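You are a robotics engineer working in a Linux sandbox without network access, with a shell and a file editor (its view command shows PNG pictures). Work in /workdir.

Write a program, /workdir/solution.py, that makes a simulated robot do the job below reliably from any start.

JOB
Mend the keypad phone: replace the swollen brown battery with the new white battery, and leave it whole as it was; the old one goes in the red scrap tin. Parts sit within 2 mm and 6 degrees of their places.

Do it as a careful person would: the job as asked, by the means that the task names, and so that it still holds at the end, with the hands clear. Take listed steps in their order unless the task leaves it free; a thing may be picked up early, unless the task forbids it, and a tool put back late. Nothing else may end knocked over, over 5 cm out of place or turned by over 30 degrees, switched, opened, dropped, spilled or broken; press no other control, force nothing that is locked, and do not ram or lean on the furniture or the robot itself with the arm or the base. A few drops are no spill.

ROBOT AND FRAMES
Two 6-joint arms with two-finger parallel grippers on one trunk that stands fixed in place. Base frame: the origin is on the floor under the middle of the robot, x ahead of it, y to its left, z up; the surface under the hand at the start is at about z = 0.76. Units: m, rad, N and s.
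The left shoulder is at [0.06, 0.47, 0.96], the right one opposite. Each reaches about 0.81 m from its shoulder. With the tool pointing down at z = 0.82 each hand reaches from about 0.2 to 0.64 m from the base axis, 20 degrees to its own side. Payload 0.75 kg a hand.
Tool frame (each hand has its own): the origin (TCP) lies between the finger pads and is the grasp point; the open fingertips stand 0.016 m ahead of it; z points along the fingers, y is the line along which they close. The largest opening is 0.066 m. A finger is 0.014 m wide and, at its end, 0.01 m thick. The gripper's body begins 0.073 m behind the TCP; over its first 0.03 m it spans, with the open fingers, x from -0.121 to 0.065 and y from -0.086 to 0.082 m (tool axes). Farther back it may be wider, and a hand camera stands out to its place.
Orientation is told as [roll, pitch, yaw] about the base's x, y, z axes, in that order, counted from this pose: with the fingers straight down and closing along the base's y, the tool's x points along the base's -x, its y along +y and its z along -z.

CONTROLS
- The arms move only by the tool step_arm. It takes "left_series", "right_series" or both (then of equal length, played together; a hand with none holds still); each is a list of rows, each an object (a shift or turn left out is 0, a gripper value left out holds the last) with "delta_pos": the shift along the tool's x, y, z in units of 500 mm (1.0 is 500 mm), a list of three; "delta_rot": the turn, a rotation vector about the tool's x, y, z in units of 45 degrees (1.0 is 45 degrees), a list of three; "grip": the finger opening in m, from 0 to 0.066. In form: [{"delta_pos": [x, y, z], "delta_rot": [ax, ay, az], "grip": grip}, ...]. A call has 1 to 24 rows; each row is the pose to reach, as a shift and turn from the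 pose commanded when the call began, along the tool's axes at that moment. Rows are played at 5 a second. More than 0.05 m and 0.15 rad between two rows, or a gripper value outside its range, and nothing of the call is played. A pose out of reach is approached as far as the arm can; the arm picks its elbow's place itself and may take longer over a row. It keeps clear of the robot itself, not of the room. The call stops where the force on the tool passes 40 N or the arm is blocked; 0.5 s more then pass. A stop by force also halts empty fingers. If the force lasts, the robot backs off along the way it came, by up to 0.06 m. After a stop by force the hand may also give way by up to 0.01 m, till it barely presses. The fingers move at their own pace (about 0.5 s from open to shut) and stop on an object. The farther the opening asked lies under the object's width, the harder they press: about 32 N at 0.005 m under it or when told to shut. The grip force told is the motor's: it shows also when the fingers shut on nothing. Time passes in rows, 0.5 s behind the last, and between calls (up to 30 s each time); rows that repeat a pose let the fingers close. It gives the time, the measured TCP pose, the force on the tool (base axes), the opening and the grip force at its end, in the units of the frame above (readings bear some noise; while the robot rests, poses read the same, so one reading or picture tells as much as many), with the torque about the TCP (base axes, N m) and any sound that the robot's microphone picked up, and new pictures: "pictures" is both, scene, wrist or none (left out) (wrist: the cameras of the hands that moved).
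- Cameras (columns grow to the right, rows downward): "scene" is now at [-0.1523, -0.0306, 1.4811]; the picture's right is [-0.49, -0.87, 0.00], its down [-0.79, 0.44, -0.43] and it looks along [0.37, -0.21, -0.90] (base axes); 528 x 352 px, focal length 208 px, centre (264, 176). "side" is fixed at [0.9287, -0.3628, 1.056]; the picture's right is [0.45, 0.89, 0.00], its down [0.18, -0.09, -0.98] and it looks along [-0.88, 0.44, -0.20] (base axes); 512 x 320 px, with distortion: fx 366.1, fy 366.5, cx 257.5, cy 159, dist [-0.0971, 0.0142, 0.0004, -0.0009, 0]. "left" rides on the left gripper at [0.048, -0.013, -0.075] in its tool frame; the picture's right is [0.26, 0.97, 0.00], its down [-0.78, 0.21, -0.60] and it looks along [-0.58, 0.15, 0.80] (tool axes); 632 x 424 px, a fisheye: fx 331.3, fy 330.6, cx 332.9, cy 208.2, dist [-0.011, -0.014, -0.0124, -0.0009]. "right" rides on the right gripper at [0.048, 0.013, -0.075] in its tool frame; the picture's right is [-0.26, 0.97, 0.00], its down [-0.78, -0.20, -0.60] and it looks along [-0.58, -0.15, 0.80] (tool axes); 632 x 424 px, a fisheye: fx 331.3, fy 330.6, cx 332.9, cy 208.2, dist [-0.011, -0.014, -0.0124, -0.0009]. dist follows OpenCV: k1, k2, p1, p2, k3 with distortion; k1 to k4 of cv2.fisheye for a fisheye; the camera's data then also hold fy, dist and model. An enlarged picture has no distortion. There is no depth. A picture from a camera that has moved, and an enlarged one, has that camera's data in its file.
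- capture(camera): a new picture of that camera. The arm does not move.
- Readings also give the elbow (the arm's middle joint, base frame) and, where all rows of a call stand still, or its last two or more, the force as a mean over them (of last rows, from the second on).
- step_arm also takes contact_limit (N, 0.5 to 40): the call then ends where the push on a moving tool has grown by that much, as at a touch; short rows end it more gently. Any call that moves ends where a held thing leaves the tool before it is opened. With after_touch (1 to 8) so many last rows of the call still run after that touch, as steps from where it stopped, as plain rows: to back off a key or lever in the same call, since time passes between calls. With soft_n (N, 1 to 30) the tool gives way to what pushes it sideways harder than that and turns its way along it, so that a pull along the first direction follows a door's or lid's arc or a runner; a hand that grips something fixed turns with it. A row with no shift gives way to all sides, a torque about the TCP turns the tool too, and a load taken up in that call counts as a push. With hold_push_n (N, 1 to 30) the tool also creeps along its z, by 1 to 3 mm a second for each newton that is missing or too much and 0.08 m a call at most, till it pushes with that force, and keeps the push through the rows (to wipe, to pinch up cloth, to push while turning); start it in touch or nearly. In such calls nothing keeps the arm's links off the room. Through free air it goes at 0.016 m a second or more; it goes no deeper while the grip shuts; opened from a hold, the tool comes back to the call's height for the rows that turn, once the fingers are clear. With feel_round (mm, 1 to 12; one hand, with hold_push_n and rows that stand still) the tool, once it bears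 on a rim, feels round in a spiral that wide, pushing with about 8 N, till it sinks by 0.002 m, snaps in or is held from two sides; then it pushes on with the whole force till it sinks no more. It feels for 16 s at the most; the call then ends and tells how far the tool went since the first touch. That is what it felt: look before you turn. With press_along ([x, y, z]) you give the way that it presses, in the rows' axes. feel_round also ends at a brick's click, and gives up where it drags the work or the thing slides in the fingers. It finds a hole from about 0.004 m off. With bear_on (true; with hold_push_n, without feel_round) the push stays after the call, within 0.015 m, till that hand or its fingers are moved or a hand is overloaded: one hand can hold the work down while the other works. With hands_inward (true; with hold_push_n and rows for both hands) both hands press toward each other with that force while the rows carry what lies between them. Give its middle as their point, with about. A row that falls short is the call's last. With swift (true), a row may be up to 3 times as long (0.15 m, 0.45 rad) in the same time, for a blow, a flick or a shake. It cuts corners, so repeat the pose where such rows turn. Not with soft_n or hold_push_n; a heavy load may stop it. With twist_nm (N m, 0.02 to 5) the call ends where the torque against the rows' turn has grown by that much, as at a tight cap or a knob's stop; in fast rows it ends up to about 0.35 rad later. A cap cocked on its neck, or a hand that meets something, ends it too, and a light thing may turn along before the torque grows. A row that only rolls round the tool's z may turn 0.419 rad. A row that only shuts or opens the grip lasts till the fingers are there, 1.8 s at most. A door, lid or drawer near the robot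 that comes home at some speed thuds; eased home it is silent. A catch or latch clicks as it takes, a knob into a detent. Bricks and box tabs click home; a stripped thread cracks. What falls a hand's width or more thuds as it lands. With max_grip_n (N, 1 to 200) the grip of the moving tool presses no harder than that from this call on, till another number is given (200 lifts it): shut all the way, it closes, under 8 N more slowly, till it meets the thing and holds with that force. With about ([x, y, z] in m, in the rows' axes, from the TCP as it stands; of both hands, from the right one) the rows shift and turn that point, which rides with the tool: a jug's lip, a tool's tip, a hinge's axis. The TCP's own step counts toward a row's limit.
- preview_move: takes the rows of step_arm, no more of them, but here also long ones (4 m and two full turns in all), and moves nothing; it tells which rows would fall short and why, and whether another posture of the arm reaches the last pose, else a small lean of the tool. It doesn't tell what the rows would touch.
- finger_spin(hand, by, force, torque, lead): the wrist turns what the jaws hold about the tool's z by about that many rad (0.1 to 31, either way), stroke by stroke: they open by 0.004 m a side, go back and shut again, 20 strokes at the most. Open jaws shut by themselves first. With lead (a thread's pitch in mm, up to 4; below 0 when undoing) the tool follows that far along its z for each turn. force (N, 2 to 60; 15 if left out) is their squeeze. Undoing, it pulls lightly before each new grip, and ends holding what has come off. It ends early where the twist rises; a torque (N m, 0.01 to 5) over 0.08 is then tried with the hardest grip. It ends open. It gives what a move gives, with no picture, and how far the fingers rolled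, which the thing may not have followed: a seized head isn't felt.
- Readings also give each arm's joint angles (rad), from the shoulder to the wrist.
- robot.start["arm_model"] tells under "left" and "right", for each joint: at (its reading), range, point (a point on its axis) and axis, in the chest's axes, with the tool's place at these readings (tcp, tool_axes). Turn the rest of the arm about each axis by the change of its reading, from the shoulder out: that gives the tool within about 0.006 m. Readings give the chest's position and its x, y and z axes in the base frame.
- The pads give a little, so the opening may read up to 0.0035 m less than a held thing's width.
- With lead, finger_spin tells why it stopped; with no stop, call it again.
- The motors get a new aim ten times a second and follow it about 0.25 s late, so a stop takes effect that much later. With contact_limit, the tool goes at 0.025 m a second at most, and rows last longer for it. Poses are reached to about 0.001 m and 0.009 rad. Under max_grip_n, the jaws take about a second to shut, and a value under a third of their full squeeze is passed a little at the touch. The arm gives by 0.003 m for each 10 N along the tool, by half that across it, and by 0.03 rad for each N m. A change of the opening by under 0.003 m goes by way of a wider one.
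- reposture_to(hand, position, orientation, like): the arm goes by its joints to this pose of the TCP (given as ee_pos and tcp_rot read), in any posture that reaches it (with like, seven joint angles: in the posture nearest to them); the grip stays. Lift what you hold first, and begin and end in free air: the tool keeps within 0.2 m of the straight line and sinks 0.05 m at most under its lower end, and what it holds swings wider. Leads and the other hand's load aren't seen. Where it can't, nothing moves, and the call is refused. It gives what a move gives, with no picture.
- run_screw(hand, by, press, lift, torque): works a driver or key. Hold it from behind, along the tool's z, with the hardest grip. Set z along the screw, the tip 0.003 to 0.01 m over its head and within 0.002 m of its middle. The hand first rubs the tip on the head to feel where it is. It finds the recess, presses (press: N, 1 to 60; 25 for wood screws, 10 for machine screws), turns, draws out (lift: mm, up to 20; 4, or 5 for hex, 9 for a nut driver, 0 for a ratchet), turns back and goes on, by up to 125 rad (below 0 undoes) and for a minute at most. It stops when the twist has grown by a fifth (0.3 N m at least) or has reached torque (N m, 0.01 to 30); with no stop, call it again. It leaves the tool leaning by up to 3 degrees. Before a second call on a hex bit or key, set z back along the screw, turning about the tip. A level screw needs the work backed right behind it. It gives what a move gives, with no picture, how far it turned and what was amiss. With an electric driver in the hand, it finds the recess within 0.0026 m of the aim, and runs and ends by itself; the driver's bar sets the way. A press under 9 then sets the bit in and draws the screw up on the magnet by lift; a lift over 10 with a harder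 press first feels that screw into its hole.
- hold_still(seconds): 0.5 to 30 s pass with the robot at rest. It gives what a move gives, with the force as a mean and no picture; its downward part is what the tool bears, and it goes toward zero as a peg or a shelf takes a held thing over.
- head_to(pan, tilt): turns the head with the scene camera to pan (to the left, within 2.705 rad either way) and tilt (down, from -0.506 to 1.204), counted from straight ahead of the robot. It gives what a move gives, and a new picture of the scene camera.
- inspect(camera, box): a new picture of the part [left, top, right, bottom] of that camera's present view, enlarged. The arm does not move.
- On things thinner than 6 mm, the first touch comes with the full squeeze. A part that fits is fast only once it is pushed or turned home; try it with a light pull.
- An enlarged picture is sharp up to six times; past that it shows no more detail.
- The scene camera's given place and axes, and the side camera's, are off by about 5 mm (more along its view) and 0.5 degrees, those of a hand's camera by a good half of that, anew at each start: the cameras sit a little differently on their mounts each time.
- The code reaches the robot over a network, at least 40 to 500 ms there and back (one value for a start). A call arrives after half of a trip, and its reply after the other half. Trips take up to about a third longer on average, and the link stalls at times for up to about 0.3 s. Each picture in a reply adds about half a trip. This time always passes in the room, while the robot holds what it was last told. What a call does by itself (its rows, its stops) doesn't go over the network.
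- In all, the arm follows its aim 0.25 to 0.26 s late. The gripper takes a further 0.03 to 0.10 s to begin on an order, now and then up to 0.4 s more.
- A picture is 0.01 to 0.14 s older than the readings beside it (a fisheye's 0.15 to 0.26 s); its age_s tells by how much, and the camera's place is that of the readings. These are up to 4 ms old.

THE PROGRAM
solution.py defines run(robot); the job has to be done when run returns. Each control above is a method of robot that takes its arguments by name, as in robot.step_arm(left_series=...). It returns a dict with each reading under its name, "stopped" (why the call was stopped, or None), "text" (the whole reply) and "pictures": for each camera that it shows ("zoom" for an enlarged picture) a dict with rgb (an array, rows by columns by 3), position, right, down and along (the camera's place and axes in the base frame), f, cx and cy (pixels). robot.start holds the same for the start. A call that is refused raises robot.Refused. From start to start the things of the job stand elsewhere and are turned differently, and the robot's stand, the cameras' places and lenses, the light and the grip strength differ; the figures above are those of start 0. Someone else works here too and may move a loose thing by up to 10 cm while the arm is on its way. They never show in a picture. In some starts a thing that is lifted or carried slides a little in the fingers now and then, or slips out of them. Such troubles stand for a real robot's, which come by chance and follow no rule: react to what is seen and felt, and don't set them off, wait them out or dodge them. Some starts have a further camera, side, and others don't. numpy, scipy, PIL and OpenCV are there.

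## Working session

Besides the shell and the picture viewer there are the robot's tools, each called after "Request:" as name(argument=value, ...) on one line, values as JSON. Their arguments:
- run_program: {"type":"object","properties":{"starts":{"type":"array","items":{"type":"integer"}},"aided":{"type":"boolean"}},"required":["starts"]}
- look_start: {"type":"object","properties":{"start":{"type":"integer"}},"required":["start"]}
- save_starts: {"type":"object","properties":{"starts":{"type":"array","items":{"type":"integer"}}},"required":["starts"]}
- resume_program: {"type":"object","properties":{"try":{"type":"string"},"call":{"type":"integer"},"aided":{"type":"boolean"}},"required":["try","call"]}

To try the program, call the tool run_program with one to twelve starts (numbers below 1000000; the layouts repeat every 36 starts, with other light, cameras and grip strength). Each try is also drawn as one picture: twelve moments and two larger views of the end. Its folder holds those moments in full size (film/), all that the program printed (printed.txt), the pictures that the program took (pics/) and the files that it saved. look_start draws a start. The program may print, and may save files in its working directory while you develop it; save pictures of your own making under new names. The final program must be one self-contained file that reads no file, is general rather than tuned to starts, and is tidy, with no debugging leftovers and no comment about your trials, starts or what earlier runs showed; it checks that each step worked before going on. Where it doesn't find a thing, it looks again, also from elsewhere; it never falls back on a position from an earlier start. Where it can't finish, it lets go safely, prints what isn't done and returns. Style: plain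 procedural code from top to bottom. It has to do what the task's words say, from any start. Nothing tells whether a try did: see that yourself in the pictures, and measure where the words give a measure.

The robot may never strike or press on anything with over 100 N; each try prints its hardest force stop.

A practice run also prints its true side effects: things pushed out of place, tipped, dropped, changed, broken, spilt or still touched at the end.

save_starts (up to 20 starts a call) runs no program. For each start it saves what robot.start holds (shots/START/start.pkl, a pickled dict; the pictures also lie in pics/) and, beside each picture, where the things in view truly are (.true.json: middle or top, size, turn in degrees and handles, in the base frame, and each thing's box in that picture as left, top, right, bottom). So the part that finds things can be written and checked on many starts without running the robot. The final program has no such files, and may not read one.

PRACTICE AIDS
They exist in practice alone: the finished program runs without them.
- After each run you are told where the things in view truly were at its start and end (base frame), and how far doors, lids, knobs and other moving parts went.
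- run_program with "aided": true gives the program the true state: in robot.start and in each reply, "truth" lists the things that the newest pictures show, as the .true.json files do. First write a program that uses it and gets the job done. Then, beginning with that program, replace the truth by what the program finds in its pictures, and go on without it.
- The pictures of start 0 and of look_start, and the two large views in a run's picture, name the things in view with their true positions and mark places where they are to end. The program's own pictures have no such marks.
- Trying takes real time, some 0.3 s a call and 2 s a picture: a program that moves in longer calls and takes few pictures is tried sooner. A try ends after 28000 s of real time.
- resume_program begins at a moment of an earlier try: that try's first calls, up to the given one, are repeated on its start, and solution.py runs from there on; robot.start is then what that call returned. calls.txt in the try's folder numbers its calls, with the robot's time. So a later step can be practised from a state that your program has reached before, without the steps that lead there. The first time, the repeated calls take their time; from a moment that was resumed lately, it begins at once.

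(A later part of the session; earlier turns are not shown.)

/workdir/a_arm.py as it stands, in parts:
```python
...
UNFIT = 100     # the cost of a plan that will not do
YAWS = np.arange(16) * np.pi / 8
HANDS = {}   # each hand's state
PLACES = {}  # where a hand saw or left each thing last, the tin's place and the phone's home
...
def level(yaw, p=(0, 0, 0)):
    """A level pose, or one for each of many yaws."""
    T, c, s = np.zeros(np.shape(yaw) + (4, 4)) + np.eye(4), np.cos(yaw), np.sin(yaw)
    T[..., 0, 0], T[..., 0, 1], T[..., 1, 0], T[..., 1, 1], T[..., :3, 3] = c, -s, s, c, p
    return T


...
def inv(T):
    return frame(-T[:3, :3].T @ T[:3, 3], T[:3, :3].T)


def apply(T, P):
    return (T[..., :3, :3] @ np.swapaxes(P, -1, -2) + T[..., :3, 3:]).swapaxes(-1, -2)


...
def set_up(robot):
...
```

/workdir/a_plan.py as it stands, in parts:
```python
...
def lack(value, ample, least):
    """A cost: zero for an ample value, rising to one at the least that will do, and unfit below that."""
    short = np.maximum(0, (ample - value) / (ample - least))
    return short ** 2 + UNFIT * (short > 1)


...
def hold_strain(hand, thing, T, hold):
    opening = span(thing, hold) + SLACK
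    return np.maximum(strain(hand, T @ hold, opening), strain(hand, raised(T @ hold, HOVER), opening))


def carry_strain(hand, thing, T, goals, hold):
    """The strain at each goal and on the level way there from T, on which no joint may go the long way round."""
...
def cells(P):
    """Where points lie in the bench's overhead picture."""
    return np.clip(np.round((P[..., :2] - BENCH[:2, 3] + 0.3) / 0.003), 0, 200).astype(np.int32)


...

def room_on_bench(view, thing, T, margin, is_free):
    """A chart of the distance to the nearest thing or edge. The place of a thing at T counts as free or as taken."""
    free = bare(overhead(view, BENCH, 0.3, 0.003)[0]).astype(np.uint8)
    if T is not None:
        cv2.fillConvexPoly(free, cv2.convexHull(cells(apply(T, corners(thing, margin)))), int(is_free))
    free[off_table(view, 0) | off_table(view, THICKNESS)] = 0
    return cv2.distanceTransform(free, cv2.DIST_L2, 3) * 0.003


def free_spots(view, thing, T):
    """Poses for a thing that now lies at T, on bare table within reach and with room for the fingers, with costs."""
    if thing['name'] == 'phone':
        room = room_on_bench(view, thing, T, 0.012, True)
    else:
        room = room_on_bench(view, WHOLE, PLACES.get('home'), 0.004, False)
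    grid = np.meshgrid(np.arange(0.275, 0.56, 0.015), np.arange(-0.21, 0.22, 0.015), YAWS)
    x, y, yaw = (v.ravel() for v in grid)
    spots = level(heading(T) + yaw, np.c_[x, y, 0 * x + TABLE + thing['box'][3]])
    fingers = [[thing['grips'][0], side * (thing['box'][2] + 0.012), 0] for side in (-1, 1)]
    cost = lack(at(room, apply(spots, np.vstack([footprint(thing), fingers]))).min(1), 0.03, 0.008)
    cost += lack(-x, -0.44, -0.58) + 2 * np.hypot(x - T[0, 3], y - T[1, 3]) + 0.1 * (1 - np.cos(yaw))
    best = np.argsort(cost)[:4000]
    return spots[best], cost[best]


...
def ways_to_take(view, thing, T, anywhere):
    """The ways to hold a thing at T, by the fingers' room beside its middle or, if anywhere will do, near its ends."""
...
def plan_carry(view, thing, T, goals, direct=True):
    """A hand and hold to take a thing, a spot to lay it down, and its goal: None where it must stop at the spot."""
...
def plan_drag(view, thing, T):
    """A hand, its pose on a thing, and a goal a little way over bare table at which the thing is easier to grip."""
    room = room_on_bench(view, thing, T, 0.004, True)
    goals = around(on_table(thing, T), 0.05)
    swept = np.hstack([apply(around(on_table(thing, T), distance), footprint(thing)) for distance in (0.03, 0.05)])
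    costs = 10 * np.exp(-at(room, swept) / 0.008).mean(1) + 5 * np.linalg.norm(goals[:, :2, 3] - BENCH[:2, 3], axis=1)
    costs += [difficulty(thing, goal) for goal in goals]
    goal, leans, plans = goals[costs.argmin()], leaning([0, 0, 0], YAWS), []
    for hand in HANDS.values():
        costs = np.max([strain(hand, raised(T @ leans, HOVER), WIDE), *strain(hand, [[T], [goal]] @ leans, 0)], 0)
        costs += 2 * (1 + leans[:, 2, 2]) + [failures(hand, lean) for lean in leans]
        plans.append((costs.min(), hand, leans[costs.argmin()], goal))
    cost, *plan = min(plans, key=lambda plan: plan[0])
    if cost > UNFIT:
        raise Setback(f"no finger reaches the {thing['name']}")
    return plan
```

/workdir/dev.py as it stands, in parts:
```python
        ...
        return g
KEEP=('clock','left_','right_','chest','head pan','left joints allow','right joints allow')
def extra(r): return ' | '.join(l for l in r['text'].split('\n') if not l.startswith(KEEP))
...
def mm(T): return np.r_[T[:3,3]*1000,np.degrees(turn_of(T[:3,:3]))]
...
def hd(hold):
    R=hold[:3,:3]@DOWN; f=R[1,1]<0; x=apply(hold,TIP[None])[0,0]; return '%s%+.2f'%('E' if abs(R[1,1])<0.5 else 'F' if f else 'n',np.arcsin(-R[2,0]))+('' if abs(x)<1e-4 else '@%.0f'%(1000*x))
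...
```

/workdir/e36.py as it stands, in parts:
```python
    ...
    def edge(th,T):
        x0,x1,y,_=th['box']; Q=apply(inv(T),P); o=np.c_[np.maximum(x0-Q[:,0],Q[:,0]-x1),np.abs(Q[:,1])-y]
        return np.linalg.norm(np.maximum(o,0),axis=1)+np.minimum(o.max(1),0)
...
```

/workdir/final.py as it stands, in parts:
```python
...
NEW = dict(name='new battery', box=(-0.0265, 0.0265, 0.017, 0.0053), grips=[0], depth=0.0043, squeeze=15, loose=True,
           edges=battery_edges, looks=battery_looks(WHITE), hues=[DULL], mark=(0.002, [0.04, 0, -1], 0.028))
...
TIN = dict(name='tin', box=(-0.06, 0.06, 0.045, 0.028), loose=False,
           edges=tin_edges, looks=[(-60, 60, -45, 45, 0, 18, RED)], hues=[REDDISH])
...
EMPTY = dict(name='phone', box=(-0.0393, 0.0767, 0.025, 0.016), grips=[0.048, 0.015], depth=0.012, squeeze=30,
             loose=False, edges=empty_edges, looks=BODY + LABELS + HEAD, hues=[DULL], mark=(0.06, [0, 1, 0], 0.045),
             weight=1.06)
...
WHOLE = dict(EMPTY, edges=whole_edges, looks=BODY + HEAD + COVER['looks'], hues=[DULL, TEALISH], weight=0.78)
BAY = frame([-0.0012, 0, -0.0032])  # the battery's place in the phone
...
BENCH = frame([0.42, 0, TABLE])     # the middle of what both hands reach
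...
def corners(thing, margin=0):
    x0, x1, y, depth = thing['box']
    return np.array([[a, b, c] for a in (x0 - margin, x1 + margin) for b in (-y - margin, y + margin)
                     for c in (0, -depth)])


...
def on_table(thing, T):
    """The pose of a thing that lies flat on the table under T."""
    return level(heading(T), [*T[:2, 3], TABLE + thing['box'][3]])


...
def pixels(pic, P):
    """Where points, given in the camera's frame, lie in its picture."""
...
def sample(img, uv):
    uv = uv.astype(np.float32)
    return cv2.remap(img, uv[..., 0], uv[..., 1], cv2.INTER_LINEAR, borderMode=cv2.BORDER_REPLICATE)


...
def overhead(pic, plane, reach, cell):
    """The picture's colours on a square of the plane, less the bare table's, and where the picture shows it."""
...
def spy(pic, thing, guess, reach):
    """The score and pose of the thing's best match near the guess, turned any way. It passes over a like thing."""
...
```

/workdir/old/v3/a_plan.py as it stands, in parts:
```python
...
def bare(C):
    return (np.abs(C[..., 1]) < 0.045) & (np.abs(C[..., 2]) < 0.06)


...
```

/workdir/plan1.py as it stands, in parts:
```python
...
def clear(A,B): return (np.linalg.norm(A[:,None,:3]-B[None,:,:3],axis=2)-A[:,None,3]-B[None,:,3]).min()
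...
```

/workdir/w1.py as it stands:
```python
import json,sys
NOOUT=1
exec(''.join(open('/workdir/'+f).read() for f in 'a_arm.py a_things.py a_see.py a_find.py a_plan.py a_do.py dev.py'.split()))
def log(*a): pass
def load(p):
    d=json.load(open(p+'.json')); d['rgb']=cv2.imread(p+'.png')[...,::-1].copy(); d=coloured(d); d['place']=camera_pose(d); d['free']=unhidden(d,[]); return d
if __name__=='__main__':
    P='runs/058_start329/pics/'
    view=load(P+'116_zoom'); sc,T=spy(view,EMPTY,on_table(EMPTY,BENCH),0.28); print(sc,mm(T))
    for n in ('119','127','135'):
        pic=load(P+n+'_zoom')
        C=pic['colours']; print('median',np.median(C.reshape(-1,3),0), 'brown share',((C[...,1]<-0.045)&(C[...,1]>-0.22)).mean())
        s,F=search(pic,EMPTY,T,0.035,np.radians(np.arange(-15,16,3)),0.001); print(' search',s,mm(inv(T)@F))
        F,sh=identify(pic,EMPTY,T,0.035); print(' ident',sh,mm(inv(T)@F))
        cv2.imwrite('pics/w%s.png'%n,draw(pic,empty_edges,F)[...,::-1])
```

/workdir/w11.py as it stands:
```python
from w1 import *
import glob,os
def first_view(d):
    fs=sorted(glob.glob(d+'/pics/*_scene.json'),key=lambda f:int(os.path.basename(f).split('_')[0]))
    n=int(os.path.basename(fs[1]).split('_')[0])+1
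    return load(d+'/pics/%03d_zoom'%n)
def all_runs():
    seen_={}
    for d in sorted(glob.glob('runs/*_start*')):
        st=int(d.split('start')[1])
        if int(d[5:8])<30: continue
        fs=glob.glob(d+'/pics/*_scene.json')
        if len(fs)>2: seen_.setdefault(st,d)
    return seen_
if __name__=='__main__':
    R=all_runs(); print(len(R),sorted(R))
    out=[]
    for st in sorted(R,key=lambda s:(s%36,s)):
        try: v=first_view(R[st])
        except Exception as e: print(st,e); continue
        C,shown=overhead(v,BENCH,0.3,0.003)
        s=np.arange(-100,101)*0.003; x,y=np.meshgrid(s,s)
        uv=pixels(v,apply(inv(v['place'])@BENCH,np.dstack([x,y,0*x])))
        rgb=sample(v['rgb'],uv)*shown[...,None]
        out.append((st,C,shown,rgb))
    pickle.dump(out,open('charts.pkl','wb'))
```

```bash
cd /workdir; grep -v "^   seen\|^   spy\|^eye\|^   close\|^   lag" runs/077_start446/out.txt | cut -c1-220; echo ------; grep -v "^   seen\|^   spy\|^eye\|^   close\|^   lag" runs/077_start435/out.txt | cut -c1-200
```

```text
open_phone call 0
   plan opening 100 shift 100
   plan drag right [  18.59   27.82 -154.41] [504.8  -56.16 776.     0.     0.   -42.  ] [458.6  -75.29 776.     0.     0.   -42.  ]
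open_phone call 20
   plan opening 2.077 shift 0.675 [440.  -75.   76.5]
open_phone call 43
   plan opening 0.358 shift 100
   worker right F+0.45 holder [-18.2   31.53 -29.  ] spot [ 365.  -120.   106.5]
   call 69 step_arm heard: pop
open_phone call 81
scrap_old_battery call 86
   plan old battery stop 4.194 right n-0.15 [ 560.   -165.     38.29] direct 1.98 right n-0.15
scrap_old_battery call 105
fit_new_battery call 110
   plan new battery stop 50.0 direct 2.03 left F-0.60
   call 126 step_arm stopped in row 10 (left hand): the held thing left the tool; the commanded pose is now the measured one
SETBACK the left arm stopped short: stopped in row 10 (left hand): the held thing left the tool; the commanded pose is now the measured one
fit_new_battery call 126
   plan new battery stop 50.0 direct 102.41 left F-0.45
SETBACK the new battery is out of reach
fit_new_battery call 132
   plan drag left [-14.13  21.14  66.46] [565.67 118.18 765.3   -6.4    1.57 104.39] [601.02 153.54 765.3    0.     0.   104.38]
   call 145 step_arm stops so far: 1, the hardest at 40 N | stopped in row 9 (left hand): the force on the tool passed its limit at 40 N (the readings are from after the stop); the commanded pose is now the measured one
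SETBACK the left arm stopped short: stopped in row 9 (left hand): the force on the tool passed its limit at 40 N (the readings are from after the stop); the commanded pose is now the measured one
fit_new_battery call 145
   call 146 step_arm stops so far: 1, the hardest at 40 N
   call 147 step_arm stops so far: 1, the hardest at 40 N
   call 148 step_arm stops so far: 1, the hardest at 40 N
   call 149 reposture_to stops so far: 1, the hardest at 40 N
   plan new battery stop 7.397 left F-0.30 [ 485.     45.   -167.39] direct 102.75 left F-0.45
   call 152 step_arm stops so far: 1, the hardest at 40 N
   call 154 step_arm stops so far: 1, the hardest at 40 N
   call 156 step_arm stops so far: 1, the hardest at 40 N
   call 158 step_arm stops so far: 1, the hardest at 40 N
   call 160 step_arm stops so far: 1, the hardest at 40 N
   call 162 step_arm stops so far: 1, the hardest at 40 N
   call 163 step_arm stops so far: 1, the hardest at 40 N
   call 165 step_arm stops so far: 1, the hardest at 40 N
   call 166 step_arm stops so far: 1, the hardest at 40 N
   call 167 step_arm stops so far: 1, the hardest at 40 N
   call 168 step_arm stops so far: 1, the hardest at 40 N
   call 169 step_arm stops so far: 1, the hardest at 40 N
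fit_new_battery call 169
   call 170 step_arm stops so far: 1, the hardest at 40 N
   call 171 step_arm stops so far: 1, the hardest at 40 N
   call 172 reposture_to stops so far: 1, the hardest at 40 N
   plan new battery stop 50.0 direct 2.07 left F-0.60
   call 175 step_arm stops so far: 1, the hardest at 40 N
   call 177 step_arm stops so far: 1, the hardest at 40 N
   call 178 step_arm stops so far: 1, the hardest at 40 N
   call 180 step_arm stops so far: 1, the hardest at 40 N
   call 182 step_arm stops so far: 1, the hardest at 40 N
   call 184 step_arm stops so far: 1, the hardest at 40 N
   call 186 step_arm stops so far: 1, the hardest at 40 N
   call 187 step_arm stops so far: 1, the hardest at 40 N
   call 189 step_arm stops so far: 1, the hardest at 40 N
   call 190 step_arm stops so far: 1, the hardest at 40 N
   call 192 step_arm stops so far: 1, the hardest at 40 N
   call 194 step_arm stops so far: 1, the hardest at 40 N
   call 196 step_arm stops so far: 1, the hardest at 40 N
   call 198 step_arm stops so far: 1, the hardest at 40 N
   seated [-0.82 -0.2   0.12  0.12 -0.32 -0.05]
   call 200 step_arm stops so far: 1, the hardest at 40 N
fit_new_battery call 200
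   call 201 step_arm stops so far: 1, the hardest at 40 N
   call 202 step_arm stops so far: 1, the hardest at 40 N
   call 203 reposture_to stops so far: 1, the hardest at 40 N
   call 206 step_arm stops so far: 1, the hardest at 40 N
   call 208 step_arm stops so far: 1, the hardest at 40 N
   sits [-0.24 -0.46 -0.11  0.09 -1.01  0.29] 0.91 1.0
close_phone call 209
   call 210 step_arm stops so far: 1, the hardest at 40 N
   call 211 step_arm stops so far: 1, the hardest at 40 N
   call 212 reposture_to stops so far: 1, the hardest at 40 N
   plan cover stop 50.0 direct 0.46 right F+0.15
   call 215 step_arm stops so far: 1, the hardest at 40 N
   call 217 step_arm stops so far: 1, the hardest at 40 N
   call 219 step_arm stops so far: 1, the hardest at 40 N
   call 221 step_arm stops so far: 1, the hardest at 40 N
   call 223 step_arm stops so far: 1, the hardest at 40 N
   call 225 step_arm stops so far: 1, the hardest at 40 N
   call 226 step_arm stops so far: 1, the hardest at 40 N
   call 228 step_arm stops so far: 1, the hardest at 40 N
   call 230 step_arm stops so far: 1, the hardest at 40 N
   call 232 step_arm stops so far: 1, the hardest at 40 N
   call 234 step_arm stops so far: 1, the hardest at 40 N
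   call 236 step_arm stops so far: 1, the hardest at 40 N
   seated [ 1.07 -0.09  1.59 -0.17 -0.53 -0.06]
   call 238 step_arm stops so far: 1, the hardest at 40 N
close_phone call 238
   call 239 step_arm stops so far: 1, the hardest at 40 N
   call 240 step_arm stops so far: 1, the hardest at 40 N
   call 241 reposture_to stops so far: 1, the hardest at 40 N
   call 244 step_arm stops so far: 1, the hardest at 40 N
   call 246 step_arm stops so far: 1, the hardest at 40 N
   sits [-0.43 -0.3   1.83  0.5  -0.2   0.21] 0.981 0.955
   call 248 step_arm stops so far: 1, the hardest at 40 N
   call 249 step_arm stops so far: 1, the hardest at 40 N
   call 251 step_arm stops so far: 1, the hardest at 40 N
   call 253 step_arm stops so far: 1, the hardest at 40 N
   call 254 step_arm heard: snap | stops so far: 1, the hardest at 40 N
   press 10 [ 3.91  0.78 -0.95  0.17 -8.19 -0.18] [-1.9, -2.1, 14.6]
   call 255 step_arm stops so far: 1, the hardest at 40 N
   call 256 step_arm stops so far: 1, the hardest at 40 N
   sits [ 0.64 -0.12  0.13  0.13  0.93  0.19] 0.981 0.958
   call 258 step_arm stops so far: 1, the hardest at 40 N
   call 259 reposture_to stops so far: 1, the hardest at 40 N
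   plan phone stop 2.742 right n-0.30@48 [ 395. -105.   63.] direct 2.49 right n-0.30@48
   call 260 step_arm stops so far: 1, the hardest at 40 N
   call 262 step_arm stops so far: 1, the hardest at 40 N
   call 264 step_arm stops so far: 1, the hardest at 40 N
   call 266 step_arm stops so far: 1, the hardest at 40 N
   call 268 step_arm stops so far: 1, the hardest at 40 N
   call 269 step_arm stops so far: 1, the hardest at 40 N
   call 271 step_arm stops so far: 1, the hardest at 40 N
   call 272 step_arm stops so far: 1, the hardest at 40 N
   call 273 step_arm stops so far: 1, the hardest at 40 N
   call 274 step_arm stops so far: 1, the hardest at 40 N
   call 275 step_arm stops so far: 1, the hardest at 40 N
   call 276 step_arm stops so far: 1, the hardest at 40 N
close_phone call 276
   call 277 step_arm stops so far: 1, the hardest at 40 N
   call 278 step_arm stops so far: 1, the hardest at 40 N
   call 279 reposture_to stops so far: 1, the hardest at 40 N
   call 282 step_arm stops so far: 1, the hardest at 40 N
   call 284 step_arm stops so far: 1, the hardest at 40 N
   sits [-0.37  0.05  0.14 -0.16 -0.18 -0.13] 1.0 0.984
   call 286 step_arm stops so far: 1, the hardest at 40 N
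   call 287 step_arm stops so far: 1, the hardest at 40 N
   call 289 step_arm stops so far: 1, the hardest at 40 N
   call 291 step_arm stops so far: 1, the hardest at 40 N
   call 292 step_arm stops so far: 1, the hardest at 40 N
   press 10 [  4.5   -0.01   3.56   0.07 -34.2    0.13] [3.2, -4.6, 14.2]
   call 293 step_arm stops so far: 1, the hardest at 40 N
   call 294 step_arm stops so far: 1, the hardest at 40 N
   sits [-0.38  0.08  0.21 -0.16 -0.12 -0.19] 0.991 0.991
scrap_loose_battery call 295
   call 296 step_arm stops so far: 1, the hardest at 40 N
   call 297 step_arm stops so far: 1, the hardest at 40 N
   call 298 reposture_to stops so far: 1, the hardest at 40 N
------
open_phone call 0
   plan opening 2.243 shift 1.385 [455.  -30.   76.5]
open_phone call 24
   plan opening 0.357 shift 100
   worker right F+0.45 holder [-18.2   31.53 -29.  ] spot [ 530.   -210.     77.18]
   call 54 step_arm heard: pop
open_phone call 65
scrap_old_battery call 71
   plan old battery stop 9.03 right n-0.45 [530.   -30.    53.73] direct 2.38 right n-0.30
scrap_old_battery call 92
fit_new_battery call 97
   plan new battery stop 50.0 direct 207.01 left n-0.30
SETBACK the new battery is out of reach
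fit_new_battery call 109
   plan drag left [-24.94   4.96  66.46] [545.86 118.91 765.3    0.     0.    33.  ] [581.21 154.27 765.3    0.     0.    33.  ]
fit_new_battery call 131
   plan new battery stop 50.0 direct 206.15 left n-0.30
SETBACK the new battery is out of reach
fit_new_battery call 146
   plan drag left [-24.94   4.96  66.46] [572.62 156.24 765.3    0.     0.    33.  ] [607.97 191.6  765.3    0.     0.    33.  ]
SETBACK the new battery is not where it was
fit_new_battery call 165
   plan new battery stop 50.0 direct 206.39 left n-0.45
SETBACK the new battery is out of reach
fit_new_battery call 180
   plan drag left [  26.46  -26.46 -176.07] [572.55 156.2  765.3    3.77  -1.61  29.34] [607.9  191.55 765.3    0.     0.    29.28]
fit_new_battery call 202
   plan new battery stop 7.695 left n-0.45 [545.   120.    29.28] direct 205.26 left n-0.45
fit_new_battery call 232
   plan new battery stop 50.0 direct 206.27 left n-0.30
SETBACK the new battery is out of reach
fit_new_battery call 247
   plan drag left [-28.18  11.67 132.57] [532.94 124.56 765.3   -0.19  -0.06  29.25] [579.13 143.7  765.3    0.     0.    29.25]
fit_new_battery call 270
   plan new battery stop 50.0 direct 206.32 left n-0.45
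SETBACK the new battery is out of reach
fit_new_battery call 282
   plan drag left [  26.46  -26.46 -176.07] [570.52 145.75 765.3    0.     0.    29.25] [605.88 181.11 765.3    0.     0.    29.25]
fit_new_battery call 304
   plan new battery stop 8.025 left n-0.45 [545.   120.    29.25] direct 205.61 left n-0.45
fit_new_battery call 336
   plan new battery stop 50.0 direct 206.57 left n-0.30
SETBACK the new battery is out of reach
fit_new_battery call 351
   plan drag left [-22.75   9.42  44.33] [533.14 123.43 765.3    0.26  -0.26  29.38] [568.49 158.78 765.3    0.     0.    29.38]
SETBACK the new battery is not where it was
fit_new_battery call 366
   plan new battery stop 50.0 direct 206.83 left n-0.30
SETBACK the new battery is out of reach
fit_new_battery call 381
   plan drag left [-18.59  27.82 154.41] [532.81 122.87 765.3    3.72  -0.7   27.62] [579.   142.01 765.3    0.     0.    27.59]
fit_new_battery call 400
   plan new battery stop 9.086 left n-0.60 [530.   -30.   -62.41] direct 205.94 left n-0.30
fit_new_battery call 433
   plan new battery stop 9.548 left n-0.60@16 [545.   120.    28.59] direct 207.40 left n-0.45
fit_new_battery call 463
   plan new battery stop 5.358 left E-0.60 [530.   -30.    48.99] direct 209.48 left n-0.60
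fit_new_battery call 494
   plan new battery stop 9.904 left E-0.45 [560.   120.    70.72] direct 2.71 right n-0.45
   seated [ 2.48  0.17  0.   -0.18 -0.17 -0.01]
fit_new_battery call 537
   sits [ 0.85  0.21 -0.4   0.   -0.89  0.09] 0.885 1.0
close_phone call 546
   plan cover stop 50.0 direct 1.36 right F+0.30
   seated [ 1.01  0.39  2.19 -0.18 -0.03 -0.08]
close_phone call 572
   sits [-0.18 -0.05  1.23  0.13 -0.14  0.23] 0.981 0.992
   call 588 step_arm heard: snap
   press 10 [  5.7   -0.9    0.94  -0.07 -17.09  -0.24] [4.1, 4.6, 15.3]
   sits [-0.33 -0.09  0.19  0.24 -0.28  0.26] 0.981 0.984
   plan phone stop 2.443 right n-0.45@48 [ 530.   -210.     53.55] direct 1.47 right n-0.45@48
close_phone call 615
   sits [-0.23  0.1   0.24  0.12 -0.17  0.02] 0.981 1.0
   press 10 [ 7.53 -1.05  0.56 -0.26 -8.59  0.01] [-2.4, -2.4, 14.8]
   sits [-0.37  0.1   0.65  0.06  0.11  0.03] 0.991 0.992
scrap_loose_battery call 634
```

```bash
cd /workdir; export OMP_NUM_THREADS=1; cat w8.py | head -30; python3 w8.py 077_start435 0 30
```

```text
import sys,glob,os,cv2,json,numpy as np
d=sys.argv[1]; fs=sorted(glob.glob(d+'/pics/*_scene.png'),key=lambda f:int(os.path.basename(f).split('_')[0]))[1:]
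out=[]
for f in fs:
    n=int(os.path.basename(f).split('_')[0])+1; p=d+'/pics/%03d_zoom.png'%n
    im=cv2.imread(p)
    if im is None: continue
    im=cv2.resize(im,(420,280),interpolation=cv2.INTER_AREA)[:200,60:400].copy(); cv2.putText(im,str(n),(2,190),0,0.6,(0,255,255),1); out.append(im)
out=out[int(sys.argv[2]):int(sys.argv[3])]
while len(out)%4: out.append(out[0]*0)
cv2.imwrite('pics/m.png',np.vstack([np.hstack(out[k:k+4]) for k in range(0,len(out),4)]))Traceback (most recent call last):
  File "/workdir/w8.py", line 11, in <module>
    cv2.imwrite('pics/m.png',np.vstack([np.hstack(out[k:k+4]) for k in range(0,len(out),4)]))
                             ~~~~~~~~~^^^^^^^^^^^^^^^^^^^^^^^^^^^^^^^^^^^^^^^^^^^^^^^^^^^^^^
    return _nx.concatenate(arrs, 0, dtype=dtype, casting=casting)
           ~~~~~~~~~~~~~~~^^^^^^^^^^^^^^^^^^^^^^^^^^^^^^^^^^^^^^^
ValueError: need at least one array to concatenate
```

```bash
cd /workdir; export OMP_NUM_THREADS=1; sed -i "s/'chest','head pan',/'chest','head pan','stops so far',/" dev.py; python3 w8.py runs/077_start435 0 20; cp pics/m.png pics/m0.png; python3 w8.py runs/077_start446 0 12
```

```text
(no output)
```

View /workdir/pics/m0.png

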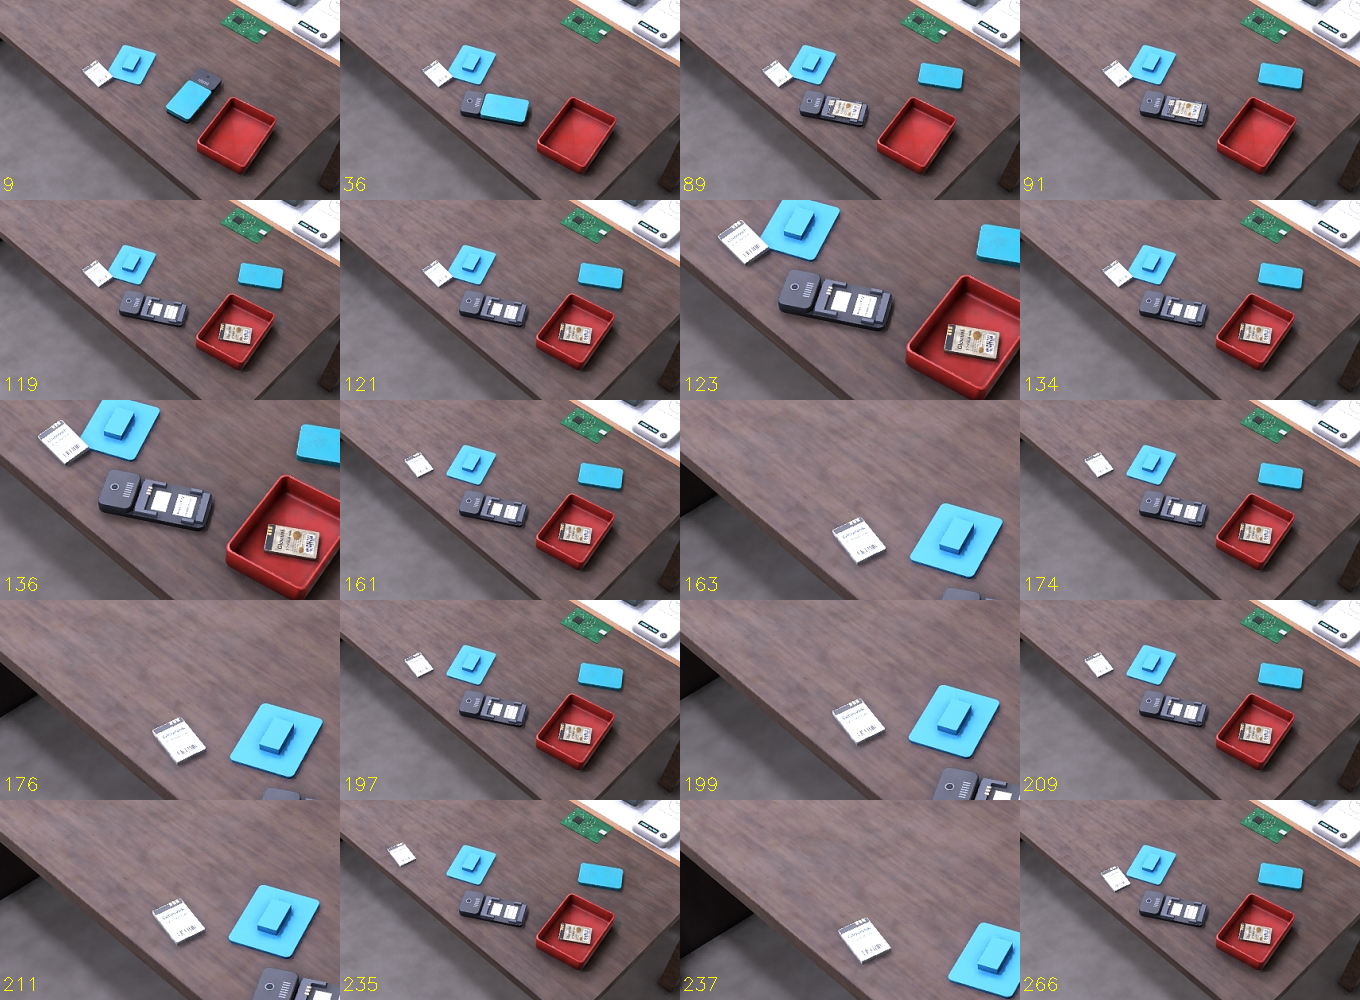

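View /workdir/pics/m.png

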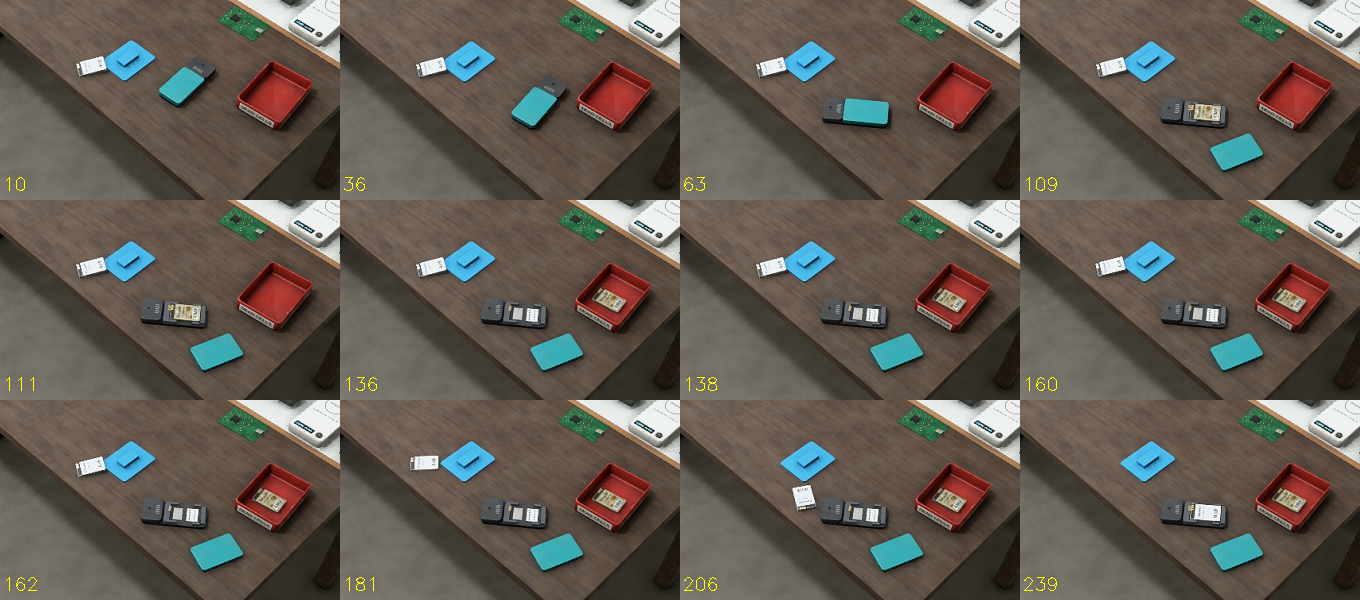

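```bash
cd /workdir; export OMP_NUM_THREADS=1; cat > w24.py <<'EOF'
from w11 import *
class R: start=pickle.load(open('runs/069_start350/log.pkl','rb'))[0][2]
set_up(R)
def chart(view,room,marks=()):
    s=np.arange(-100,101)*0.003; x,y=np.meshgrid(s,s)
    uv=pixels(view,apply(inv(view['place'])@BENCH,np.dstack([x,y,0*x])))
    im=np.clip(sample(view['rgb'],uv)*1.3,0,255).astype(np.uint8)[...,::-1].copy()
    b=room>0; im[b]=(0.8*im[b]+0.2*np.array([0,255,0])).astype(np.uint8)
    for hand,col in zip(HANDS.values(),((0,255,255),(255,255,0))):
        c=np.round((hand['shoulder'][:2]-BENCH[:2,3]+0.3)/0.003).astype(int); cv2.circle(im,tuple(map(int,c)),int(0.585/0.003),col,1)
    for P in marks:
        c=cells(P); im[c[...,1],c[...,0]]=(0,0,255)
    return cv2.resize(np.ascontiguousarray(im.transpose(1,0,2)[::-1,::-1]),None,fx=3,fy=3,interpolation=cv2.INTER_NEAREST)
if __name__=='__main__':
  ims=[]
  for d,n in (('077_start435',121),('077_start446',138)):
    view=load('runs/%s/pics/%03d_zoom'%(d,n)); PLACES.clear()
    PLACES['tin']=spy(view,TIN,on_table(TIN,BENCH),0.28)[1]
    PLACES['home']=spy(first_view('runs/'+d),WHOLE,on_table(WHOLE,BENCH),0.28)[1]
    phone=spy(view,EMPTY,on_table(EMPTY,BENCH),0.28)[1]; T=spy(view,NEW,on_table(NEW,BENCH),0.28)[1]
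    spots,costs=free_spots(view,NEW,T); print(mm(phone),mm(T),(costs<UNFIT).sum())
    ways=ways_to_take(view,NEW,T,True); print([(round(c,2),h['name'],hd(o)) for c,h,o in ways])
    for c,h,o in ways[:8]:
        a=hold_strain(h,NEW,spots,o); b=carry_strain(h,NEW,T,spots,o); print(hd(o),((a<UNFIT)&(costs<UNFIT)).sum(),((b<UNFIT)&(costs<UNFIT)).sum())
    ims.append(chart(view,room_on_bench(view,WHOLE,PLACES['home'],0.004,False),[spots[costs<UNFIT][:,:3,3]]))
  cv2.imwrite('pics/m0.png',np.hstack(ims))
EOF
python3 w24.py
```

```text
[448.43 -21.41 776.     0.     0.    75.  ] [420.    0.  765.3   0.    0.    0. ] 20
[(np.float64(0.73), 'right', 'n-0.30@-16'), (np.float64(0.73), 'left', 'n-0.30@-16'), (np.float64(0.8), 'right', 'n-0.45@-16'), (np.float64(0.8), 'left', 'n-0.45@-16'), (np.float64(0.85), 'right', 'n-0.15@-16'), (np.float64(0.87), 'left', 'n-0.15@-16'), (np.float64(0.88), 'right', 'F+0.30@-16'), (np.float64(0.88), 'left', 'F+0.30@-16'), (np.float64(0.97), 'right', 'F+0.45@-16'), (np.float64(0.97), 'left', 'F+0.45@-16'), (np.float64(1.0), 'right', 'F+0.15@-16'), (np.float64(1.02), 'left', 'F+0.15@-16'), (np.float64(1.28), 'left', 'n-0.60@-16'), (np.float64(1.28), 'right', 'n-0.60@-16'), (np.float64(1.58), 'right', 'n-0.30'), (np.float64(1.59), 'left', 'n-0.30'), (np.float64(1.6), 'right', 'n-0.00@-16'), (np.float64(1.6), 'right', 'n-0.45'), (np.float64(1.61), 'left', 'n-0.45'), (np.float64(1.66), 'left', 'n-0.00@-16'), (np.float64(1.73), 'right', 'F+0.30'), (np.float64(1.74), 'left', 'F+0.30'), (np.float64(1.75), 'right', 'F-0.00@-16'), (np.float64(1.76), 'right', 'F+0.45'), (np.float64(1.77), 'left', 'F+0.45'), (np.float64(1.81), 'left', 'F-0.00@-16'), (np.float64(1.92), 'right', 'n-0.15'), (np.float64(1.96), 'left', 'n-0.15'), (np.float64(2.07), 'left', 'n-0.60'),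 (np.float64(2.07), 'right', 'n-0.60'), (np.float64(2.07), 'right', 'F+0.15'), (np.float64(2.11), 'left', 'F+0.15'), (np.float64(3.21), 'right', 'E-0.30'), (np.float64(3.21), 'left', 'E+0.30'), (np.float64(3.3), 'right', 'E-0.45'), (np.float64(3.32), 'left', 'E+0.45'), (np.float64(3.35), 'right', 'n-0.45@16'), (np.float64(3.35), 'left', 'n-0.45@16'), (np.float64(3.36), 'right', 'E+0.30'), (np.float64(3.36), 'left', 'E-0.30'), (np.float64(3.42), 'right', 'E-0.15'), (np.float64(3.44), 'left', 'E+0.15'), (np.float64(3.45), 'right', 'n-0.30@16'), (np.float64(3.45), 'left', 'E-0.45'), (np.float64(3.47), 'right', 'E+0.45'), (np.float64(3.48), 'left', 'n-0.30@16'), (np.float64(3.51), 'right', 'F+0.45@16'), (np.float64(3.52), 'left', 'F+0.45@16'), (np.float64(3.57), 'right', 'E+0.15'), (np.float64(3.59), 'left', 'E-0.15'), (np.float64(3.6), 'right', 'F+0.30@16'), (np.float64(3.63), 'left', 'F+0.30@16'), (np.float64(3.78), 'right', 'E-0.60'), (np.float64(3.78), 'right', 'n-0.60@16'), (np.float64(3.78), 'left', 'n-0.60@16'), (np.float64(3.93), 'left', 'E-0.60'), (np.float64(4.12), 'right', 'n-0.15@16'), (np.float64(4.18), 'left', 'n-0.15@16'), (np.float64(4.27), 'right', 'F+0.15@16'), (np.float64(4.33), 'left', 'F+0.15@16')]
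n-0.30@-16 4 4
n-0.30@-16 0 0
n-0.45@-16 5 5
n-0.45@-16 1 1
n-0.15@-16 0 0
n-0.15@-16 0 0
F+0.30@-16 3 1
F+0.30@-16 0 0
[442.82 -60.45 776.     0.     0.    84.  ] [563.84 116.24 765.3    0.     0.   108.  ] 10
[(np.float64(0.77), 'left', 'n+0.30@16'), (np.float64(0.79), 'left', 'n+0.45'), (np.float64(0.82), 'left', 'n+0.45@16'), (np.float64(0.92), 'left', 'F-0.30@16'), (np.float64(0.93), 'left', 'F-0.45'), (np.float64(0.95), 'left', 'F-0.45@16'), (np.float64(0.97), 'left', 'n+0.30'), (np.float64(1.12), 'left', 'F-0.30'), (np.float64(1.18), 'left', 'E+0.45'), (np.float64(1.24), 'left', 'n+0.45@-16'), (np.float64(1.31), 'left', 'E-0.45'), (np.float64(1.37), 'left', 'F-0.45@-16'), (np.float64(1.38), 'left', 'F-0.60'), (np.float64(1.39), 'left', 'n+0.15@16'), (np.float64(1.43), 'left', 'F-0.60@16'), (np.float64(1.54), 'left', 'F-0.15@16'), (np.float64(1.58), 'left', 'E-0.60'), (np.float64(1.63), 'left', 'E+0.30'), (np.float64(1.71), 'left', 'F-0.60@-16'), (np.float64(1.78), 'left', 'E-0.30'), (np.float64(1.81), 'left', 'n+0.30@-16'), (np.float64(1.96), 'left', 'F-0.30@-16')]
n+0.30@16 0 0
n+0.45 0 0
n+0.45@16 0 0
F-0.30@16 0 0
F-0.45 0 0
F-0.45@16 0 0
n+0.30 0 0
F-0.30 0 0
```

View /workdir/pics/m0.png

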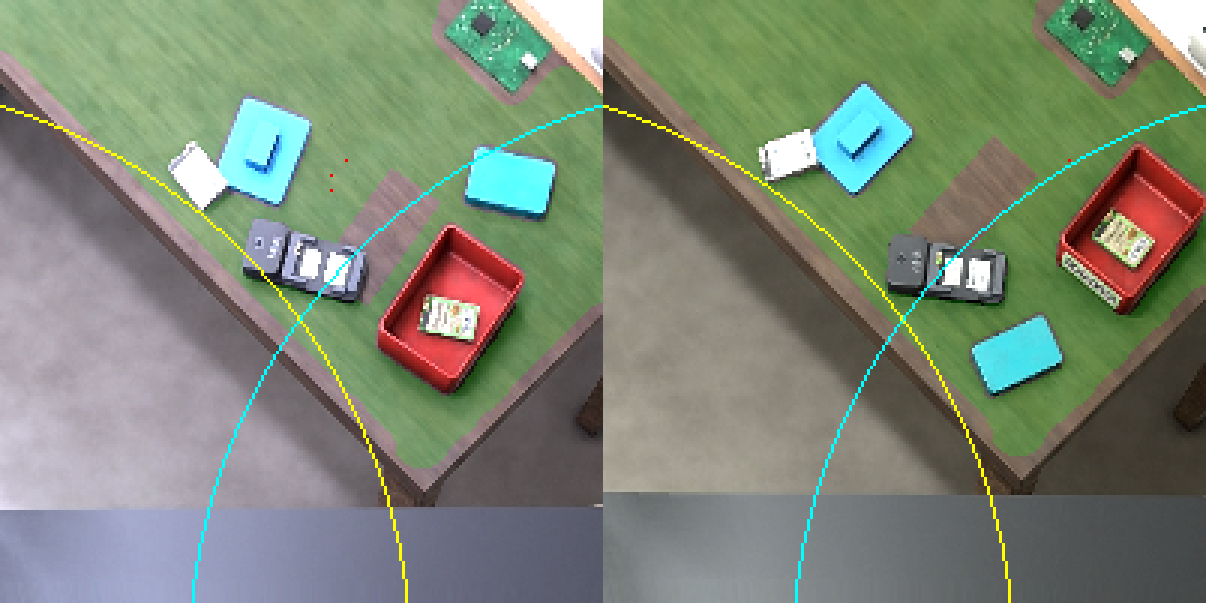

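```bash
cd /workdir; export OMP_NUM_THREADS=1; grep -n "home" old/v[5-9]/*.py old/v1[01]/a_*.py 2>/dev/null | cut -c1-190 | head -30; cat > w25.py <<'EOF'
from w1 import *
L=pickle.load(open('runs/%s/log.pkl'%sys.argv[1],'rb')); h=sys.argv[2]
for i in range(int(sys.argv[3]),int(sys.argv[4])):
    n,k,o,c=L[i]
    if n in('inspect','head_to'): continue
    print(i,n,len(k.get(h+'_series',[])),o[h+'_ee_pos'],o[h+'_contact_force'],np.array(o[h+'_joint angles']),o[h+'_opening'],o.get('stopped'))
EOF
python3 w25.py 077_start446 left 132 148; sed -n '/plan drag left/,/SETBACK/p' runs/077_start446/out.txt | cut -c1-200
```

```text
old/v5/a_do.py:188:    PLACES.setdefault('home', T)
old/v5/a_do.py:206:            if near(phone, PLACES.get('home', phone), 0.02, 0.2):
old/v5/a_do.py:207:                PLACES.pop('home', None)
old/v5/a_do.py:220:            PLACES.setdefault('home', phone)
old/v5/a_do.py:262:    """Presses the cover home with the shut fingertips. Tells whether it is flush, and has snapped in or had the hardest press."""
old/v5/a_do.py:277:    home = PLACES.get('home', phone)
old/v5/a_do.py:278:    if near(phone, home, 0.025, 0.25):
old/v5/a_do.py:281:    hand, hold, spot, goal = plan_carry(view, WHOLE, phone, home[None], anywhere=False)
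old/v5/a_find.py:80:    home = frame([0.30, 0.36 * hand['side'], 0.98], DOWN)
old/v5/a_find.py:85:        move(robot, hand, home, 0.04, WIDE)
old/v5/a_find.py:86:        note(robot.reposture_to(hand=hand['name'], position=home[:3, 3].tolist(), orientation=[0, 0, 0],
old/v5/a_find.py:87:                                like=np.insert(joints_for(hand, home), 2, 0).tolist()))
old/v5/a_find.py:88:        hand.update(aim=between(home, hand['pose'], 0.5), parked=True)
old/v5/a_plan.py:144:    elif 'home' in PLACES:
old/v5/a_plan.py:145:        cv2.fillConvexPoly(free, cv2.convexHull(cells(apply(PLACES['home'], corners(WHOLE, 0.008)))), 0)
old/v6/a_do.py:190:    PLACES.setdefault('home', T)
old/v6/a_do.py:208:            if near(phone, PLACES.get('home', phone), 0.02, 0.2):
old/v6/a_do.py:209:                PLACES.pop('home', None)
old/v6/a_do.py:222:            PLACES.setdefault('home', phone)
old/v6/a_do.py:263:    """Presses the cover home with the shut fingertips. Tells whether it is flush, and has snapped in or had the hardest press."""
old/v6/a_do.py:278:    home = PLACES.get('home', phone)
old/v6/a_do.py:279:    if near(phone, home, 0.025, 0.25):
old/v6/a_do.py:282:    hand, hold, spot, goal = plan_carry(view, WHOLE, phone, home[None], anywhere=False)
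old/v6/a_find.py:100:    home = frame([0.30, 0.36 * hand['side'], 0.98], DOWN)
old/v6/a_find.py:105:        move(robot, hand, home, 0.04, WIDE)
old/v6/a_find.py:106:        note(robot.reposture_to(hand=hand['name'], position=home[:3, 3].tolist(), orientation=[0, 0, 0],
old/v6/a_find.py:107:                                like=np.insert(joints_for(hand, home), 2, 0).tolist()))
old/v6/a_find.py:108:        hand.update(aim=between(home, hand['pose'], 0.5), parked=True)
old/v6/a_plan.py:144:    elif 'home' in PLACES:
old/v6/a_plan.py:145:        cv2.fillConvexPoly(free, cv2.convexHull(cells(apply(PLACES['home'], corners(WHOLE, 0.008)))), 0)
135 step_arm 24 [0.5522, 0.1292, 0.8343] [-9.0, 7.2, 0.0] [ 0.67  0.73  0.    1.29 -0.29  0.7  -2.27] 0.0663 None
136 step_arm 4 [0.5626, 0.1182, 0.8277] [-5.5, 5.5, -0.4] [ 0.67  0.78  0.    1.23 -0.29  0.7  -2.42] 0.0663 None
138 step_arm 3 [0.5635, 0.1195, 0.8291] [-3.4, 2.3, -1.0] [ 0.67  0.78  0.    1.22 -0.29  0.7  -2.42] 0.0001 None
139 step_arm 12 [0.5383, 0.1243, 0.8115] [0.9, -2.4, -0.2] [ 0.68  0.73  0.    1.38 -0.29  0.6  -2.42] 0.0001 None
141 step_arm 6 [0.5377, 0.1223, 0.7987] [0.7, 0.1, -1.1] [ 0.69  0.76  0.    1.37 -0.3   0.57 -2.39] 0.0001 None
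143 step_arm 6 [0.5385, 0.1223, 0.7872] [-4.2, 4.3, -0.7] [ 0.68  0.79  0.    1.37 -0.32  0.55 -2.37] 0.0001 None
144 step_arm 4 [0.5386, 0.1218, 0.7849] [2.2, -1.7, 11.9] [ 0.68  0.79  0.    1.38 -0.33  0.55 -2.37] 0.0001 None
145 step_arm 16 [0.5518, 0.1327, 0.7849] [4.4, -2.6, 0.4] [ 0.66  0.82  0.    1.3  -0.3   0.62 -2.42] 0.0141 stopped in row 9 (left hand): the force on the tool passed its limit at 40 N (the readings are from after the stop); the commanded pose is now the measured one
146 step_arm 8 [0.5254, 0.1369, 0.8519] [1.1, -0.3, -0.2] [ 0.68  0.62  0.    1.44 -0.29  0.67 -2.42] 0.0001 None
147 step_arm 24 [0.3366, 0.322, 0.9666] [6.4, -3.2, 0.4] [ 0.52 -0.16  0.    2.07 -0.04  1.14 -0.01] 0.0662 None
   plan drag left [-14.13  21.14  66.46] [565.67 118.18 765.3   -6.4    1.57 104.39] [601.02 153.54 765.3    0.     0.   104.38]
   spy NEW 0.04 0.888 [538.95 120.69 104.39]
   seen 36 call 137 BATT 1.0 d [-0.73 -2.13  4.78  1.11  0.32 -1.62]
   seen 37 call 140 BATT 0.55 d [-1.26  1.44  0.35  0.02  0.01  0.02]
   seen 38 call 140 BATT 0.55 d [-1.49  1.43 -0.39  0.28 -0.12  0.01]
   seen 39 call 140 BATT 0.55 d [-0.15  0.25  0.03  0.01  0.    0.02]
   close left (0.04, 0.026) [-0.32 -0.1  -0.44  0.1   0.24 -0.36]
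   seen 40 call 142 BATT 0.533 d [ 0.21  0.6  -0.07  0.01 -0.   -0.15]
   seen 41 call 142 BATT 0.533 d [ 0.07  0.59 -0.45  0.18 -0.15 -0.16]
   seen 42 call 142 BATT 0.533 d [ 0.2  -0.   -0.08  0.01 -0.   -0.15]
   close left 0.013 [-0.31 -1.56 -1.06  0.16  0.12 -0.17]
   call 145 step_arm stops so far: 1, the hardest at 40 N | stopped in row 9 (left hand): the force on the tool passed its limit at 40 N (the readings are from after the stop); the commanded pose is n
SETBACK the left arm stopped short: stopped in row 9 (left hand): the force on the tool passed its limit at 40 N (the readings are from after the stop); the commanded pose is now the measured one
```

```bash
cd /workdir; export OMP_NUM_THREADS=1; python3 - <<'EOF'
p=open('a_plan.py').read()
def rep(s,a,b):
    assert s.count(a)==1,(s.count(a),a); return s.replace(a,b)
p=rep(p,'''def room_on_bench(view, thing, T, margin, is_free):
    """A chart of the distance to the nearest thing or edge. The place of a thing at T counts as free or as taken."""
    free = bare(overhead(view, BENCH, 0.3, 0.003)[0]).astype(np.uint8)
    if T is not None:
        cv2.fillConvexPoly(free, cv2.convexHull(cells(apply(T, corners(thing, margin)))), int(is_free))
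''','''def room_on_bench(view, vacated):
    """A chart of the distance to the nearest thing or edge. The place within the vacated corners counts as free."""
    free = bare(overhead(view, BENCH, 0.3, 0.003)[0]).astype(np.uint8)
    if vacated is not None:
        cv2.fillConvexPoly(free, cv2.convexHull(cells(vacated)), 1)
''')
p=rep(p,'''    if thing['name'] == 'phone':
        room = room_on_bench(view, thing, T, 0.012, True)
    else:
        room = room_on_bench(view, WHOLE, PLACES.get('home'), 0.004, False)
    grid = np.meshgrid(np.arange(0.275, 0.56, 0.015), np.arange(-0.21, 0.22, 0.015), YAWS)
''','''    room = room_on_bench(view, apply(T, corners(thing, 0.012)) if thing['name'] == 'phone' else None)
    grid = np.meshgrid(np.arange(0.275, 0.61, 0.015), np.arange(-0.21, 0.22, 0.015), YAWS)
''')
p=rep(p,'''    cost += lack(-x, -0.44, -0.58) + 2 * np.hypot''','''    cost += 1.65 * lack(-x, -0.44, -0.62) + 2 * np.hypot''')
p=rep(p,'''    room = room_on_bench(view, thing, T, 0.004, True)
''','''    room = room_on_bench(view, apply(T, corners(thing, 0.004)))
''')
open('a_plan.py','w').write(p)
EOF
cat > w26.py <<'EOF'
from w24 import *
def log(*a): print(*[round(float(v),3) if isinstance(v,(float,np.floating)) else v for v in a]) if 'plan' in str(a[0]) else 0
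import w1; w1.log=log
ims=[]
for d,n,B in (('077_start435',121,(545.86,118.91,33)),('077_start435',161,(572.6,156.2,33)),('077_start446',138,(565.7,118.2,104))):
    view=load('runs/%s/pics/%03d_zoom'%(d,n)); PLACES.clear()
    PLACES['tin']=spy(view,TIN,on_table(TIN,BENCH),0.28)[1]
    phone=spy(view,EMPTY,on_table(EMPTY,BENCH),0.28)[1]; T=on_table(NEW,level(np.radians(B[2]),[B[0]/1000,B[1]/1000,0]))
    spots,costs=free_spots(view,NEW,T); print(mm(phone),mm(T),(costs<UNFIT).sum())
    try:
        h,o,s,g=plan_carry(view,NEW,T,(phone@BAY)[None])
        if g is None: print('  next:'); plan_carry(view,NEW,s,(phone@BAY)[None])
    except Setback as e: print(e)
    ims.append(chart(view,room_on_bench(view,None),[spots[costs<UNFIT][:,:3,3]]))
cv2.imwrite('pics/m0.png',cv2.resize(np.hstack(ims),None,fx=0.75,fy=0.75))
EOF
python3 w26.py
```

```text
[448.43 -21.41 776.     0.     0.    75.  ] [545.86 118.91 765.3    0.     0.    33.  ] 780
   plan new battery stop 9.13 left n-0.45 [605. 150. -57.] direct 206.69 left n-0.30
  next:
   plan new battery stop 6.867 left n-0.45 [605. 150. -57.] direct 205.16 left n-0.45
[448.43 -21.41 776.     0.     0.    75.  ] [572.6 156.2 765.3   0.    0.   33. ] 728
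   plan new battery stop 8.682 left n-0.60 [530. -45. -57.] direct 205.95 left n-0.30
  next:
   plan new battery stop 1.541 right E-0.45 [515. -90. -12.] direct 207.12 left n-0.60
[442.82 -60.45 776.     0.     0.    84.  ] [565.7 118.2 765.3   0.    0.  104. ] 966
   plan new battery stop 8.213 left E-0.45 [530.  -15.   36.5] direct 2.36 left F-0.60
```

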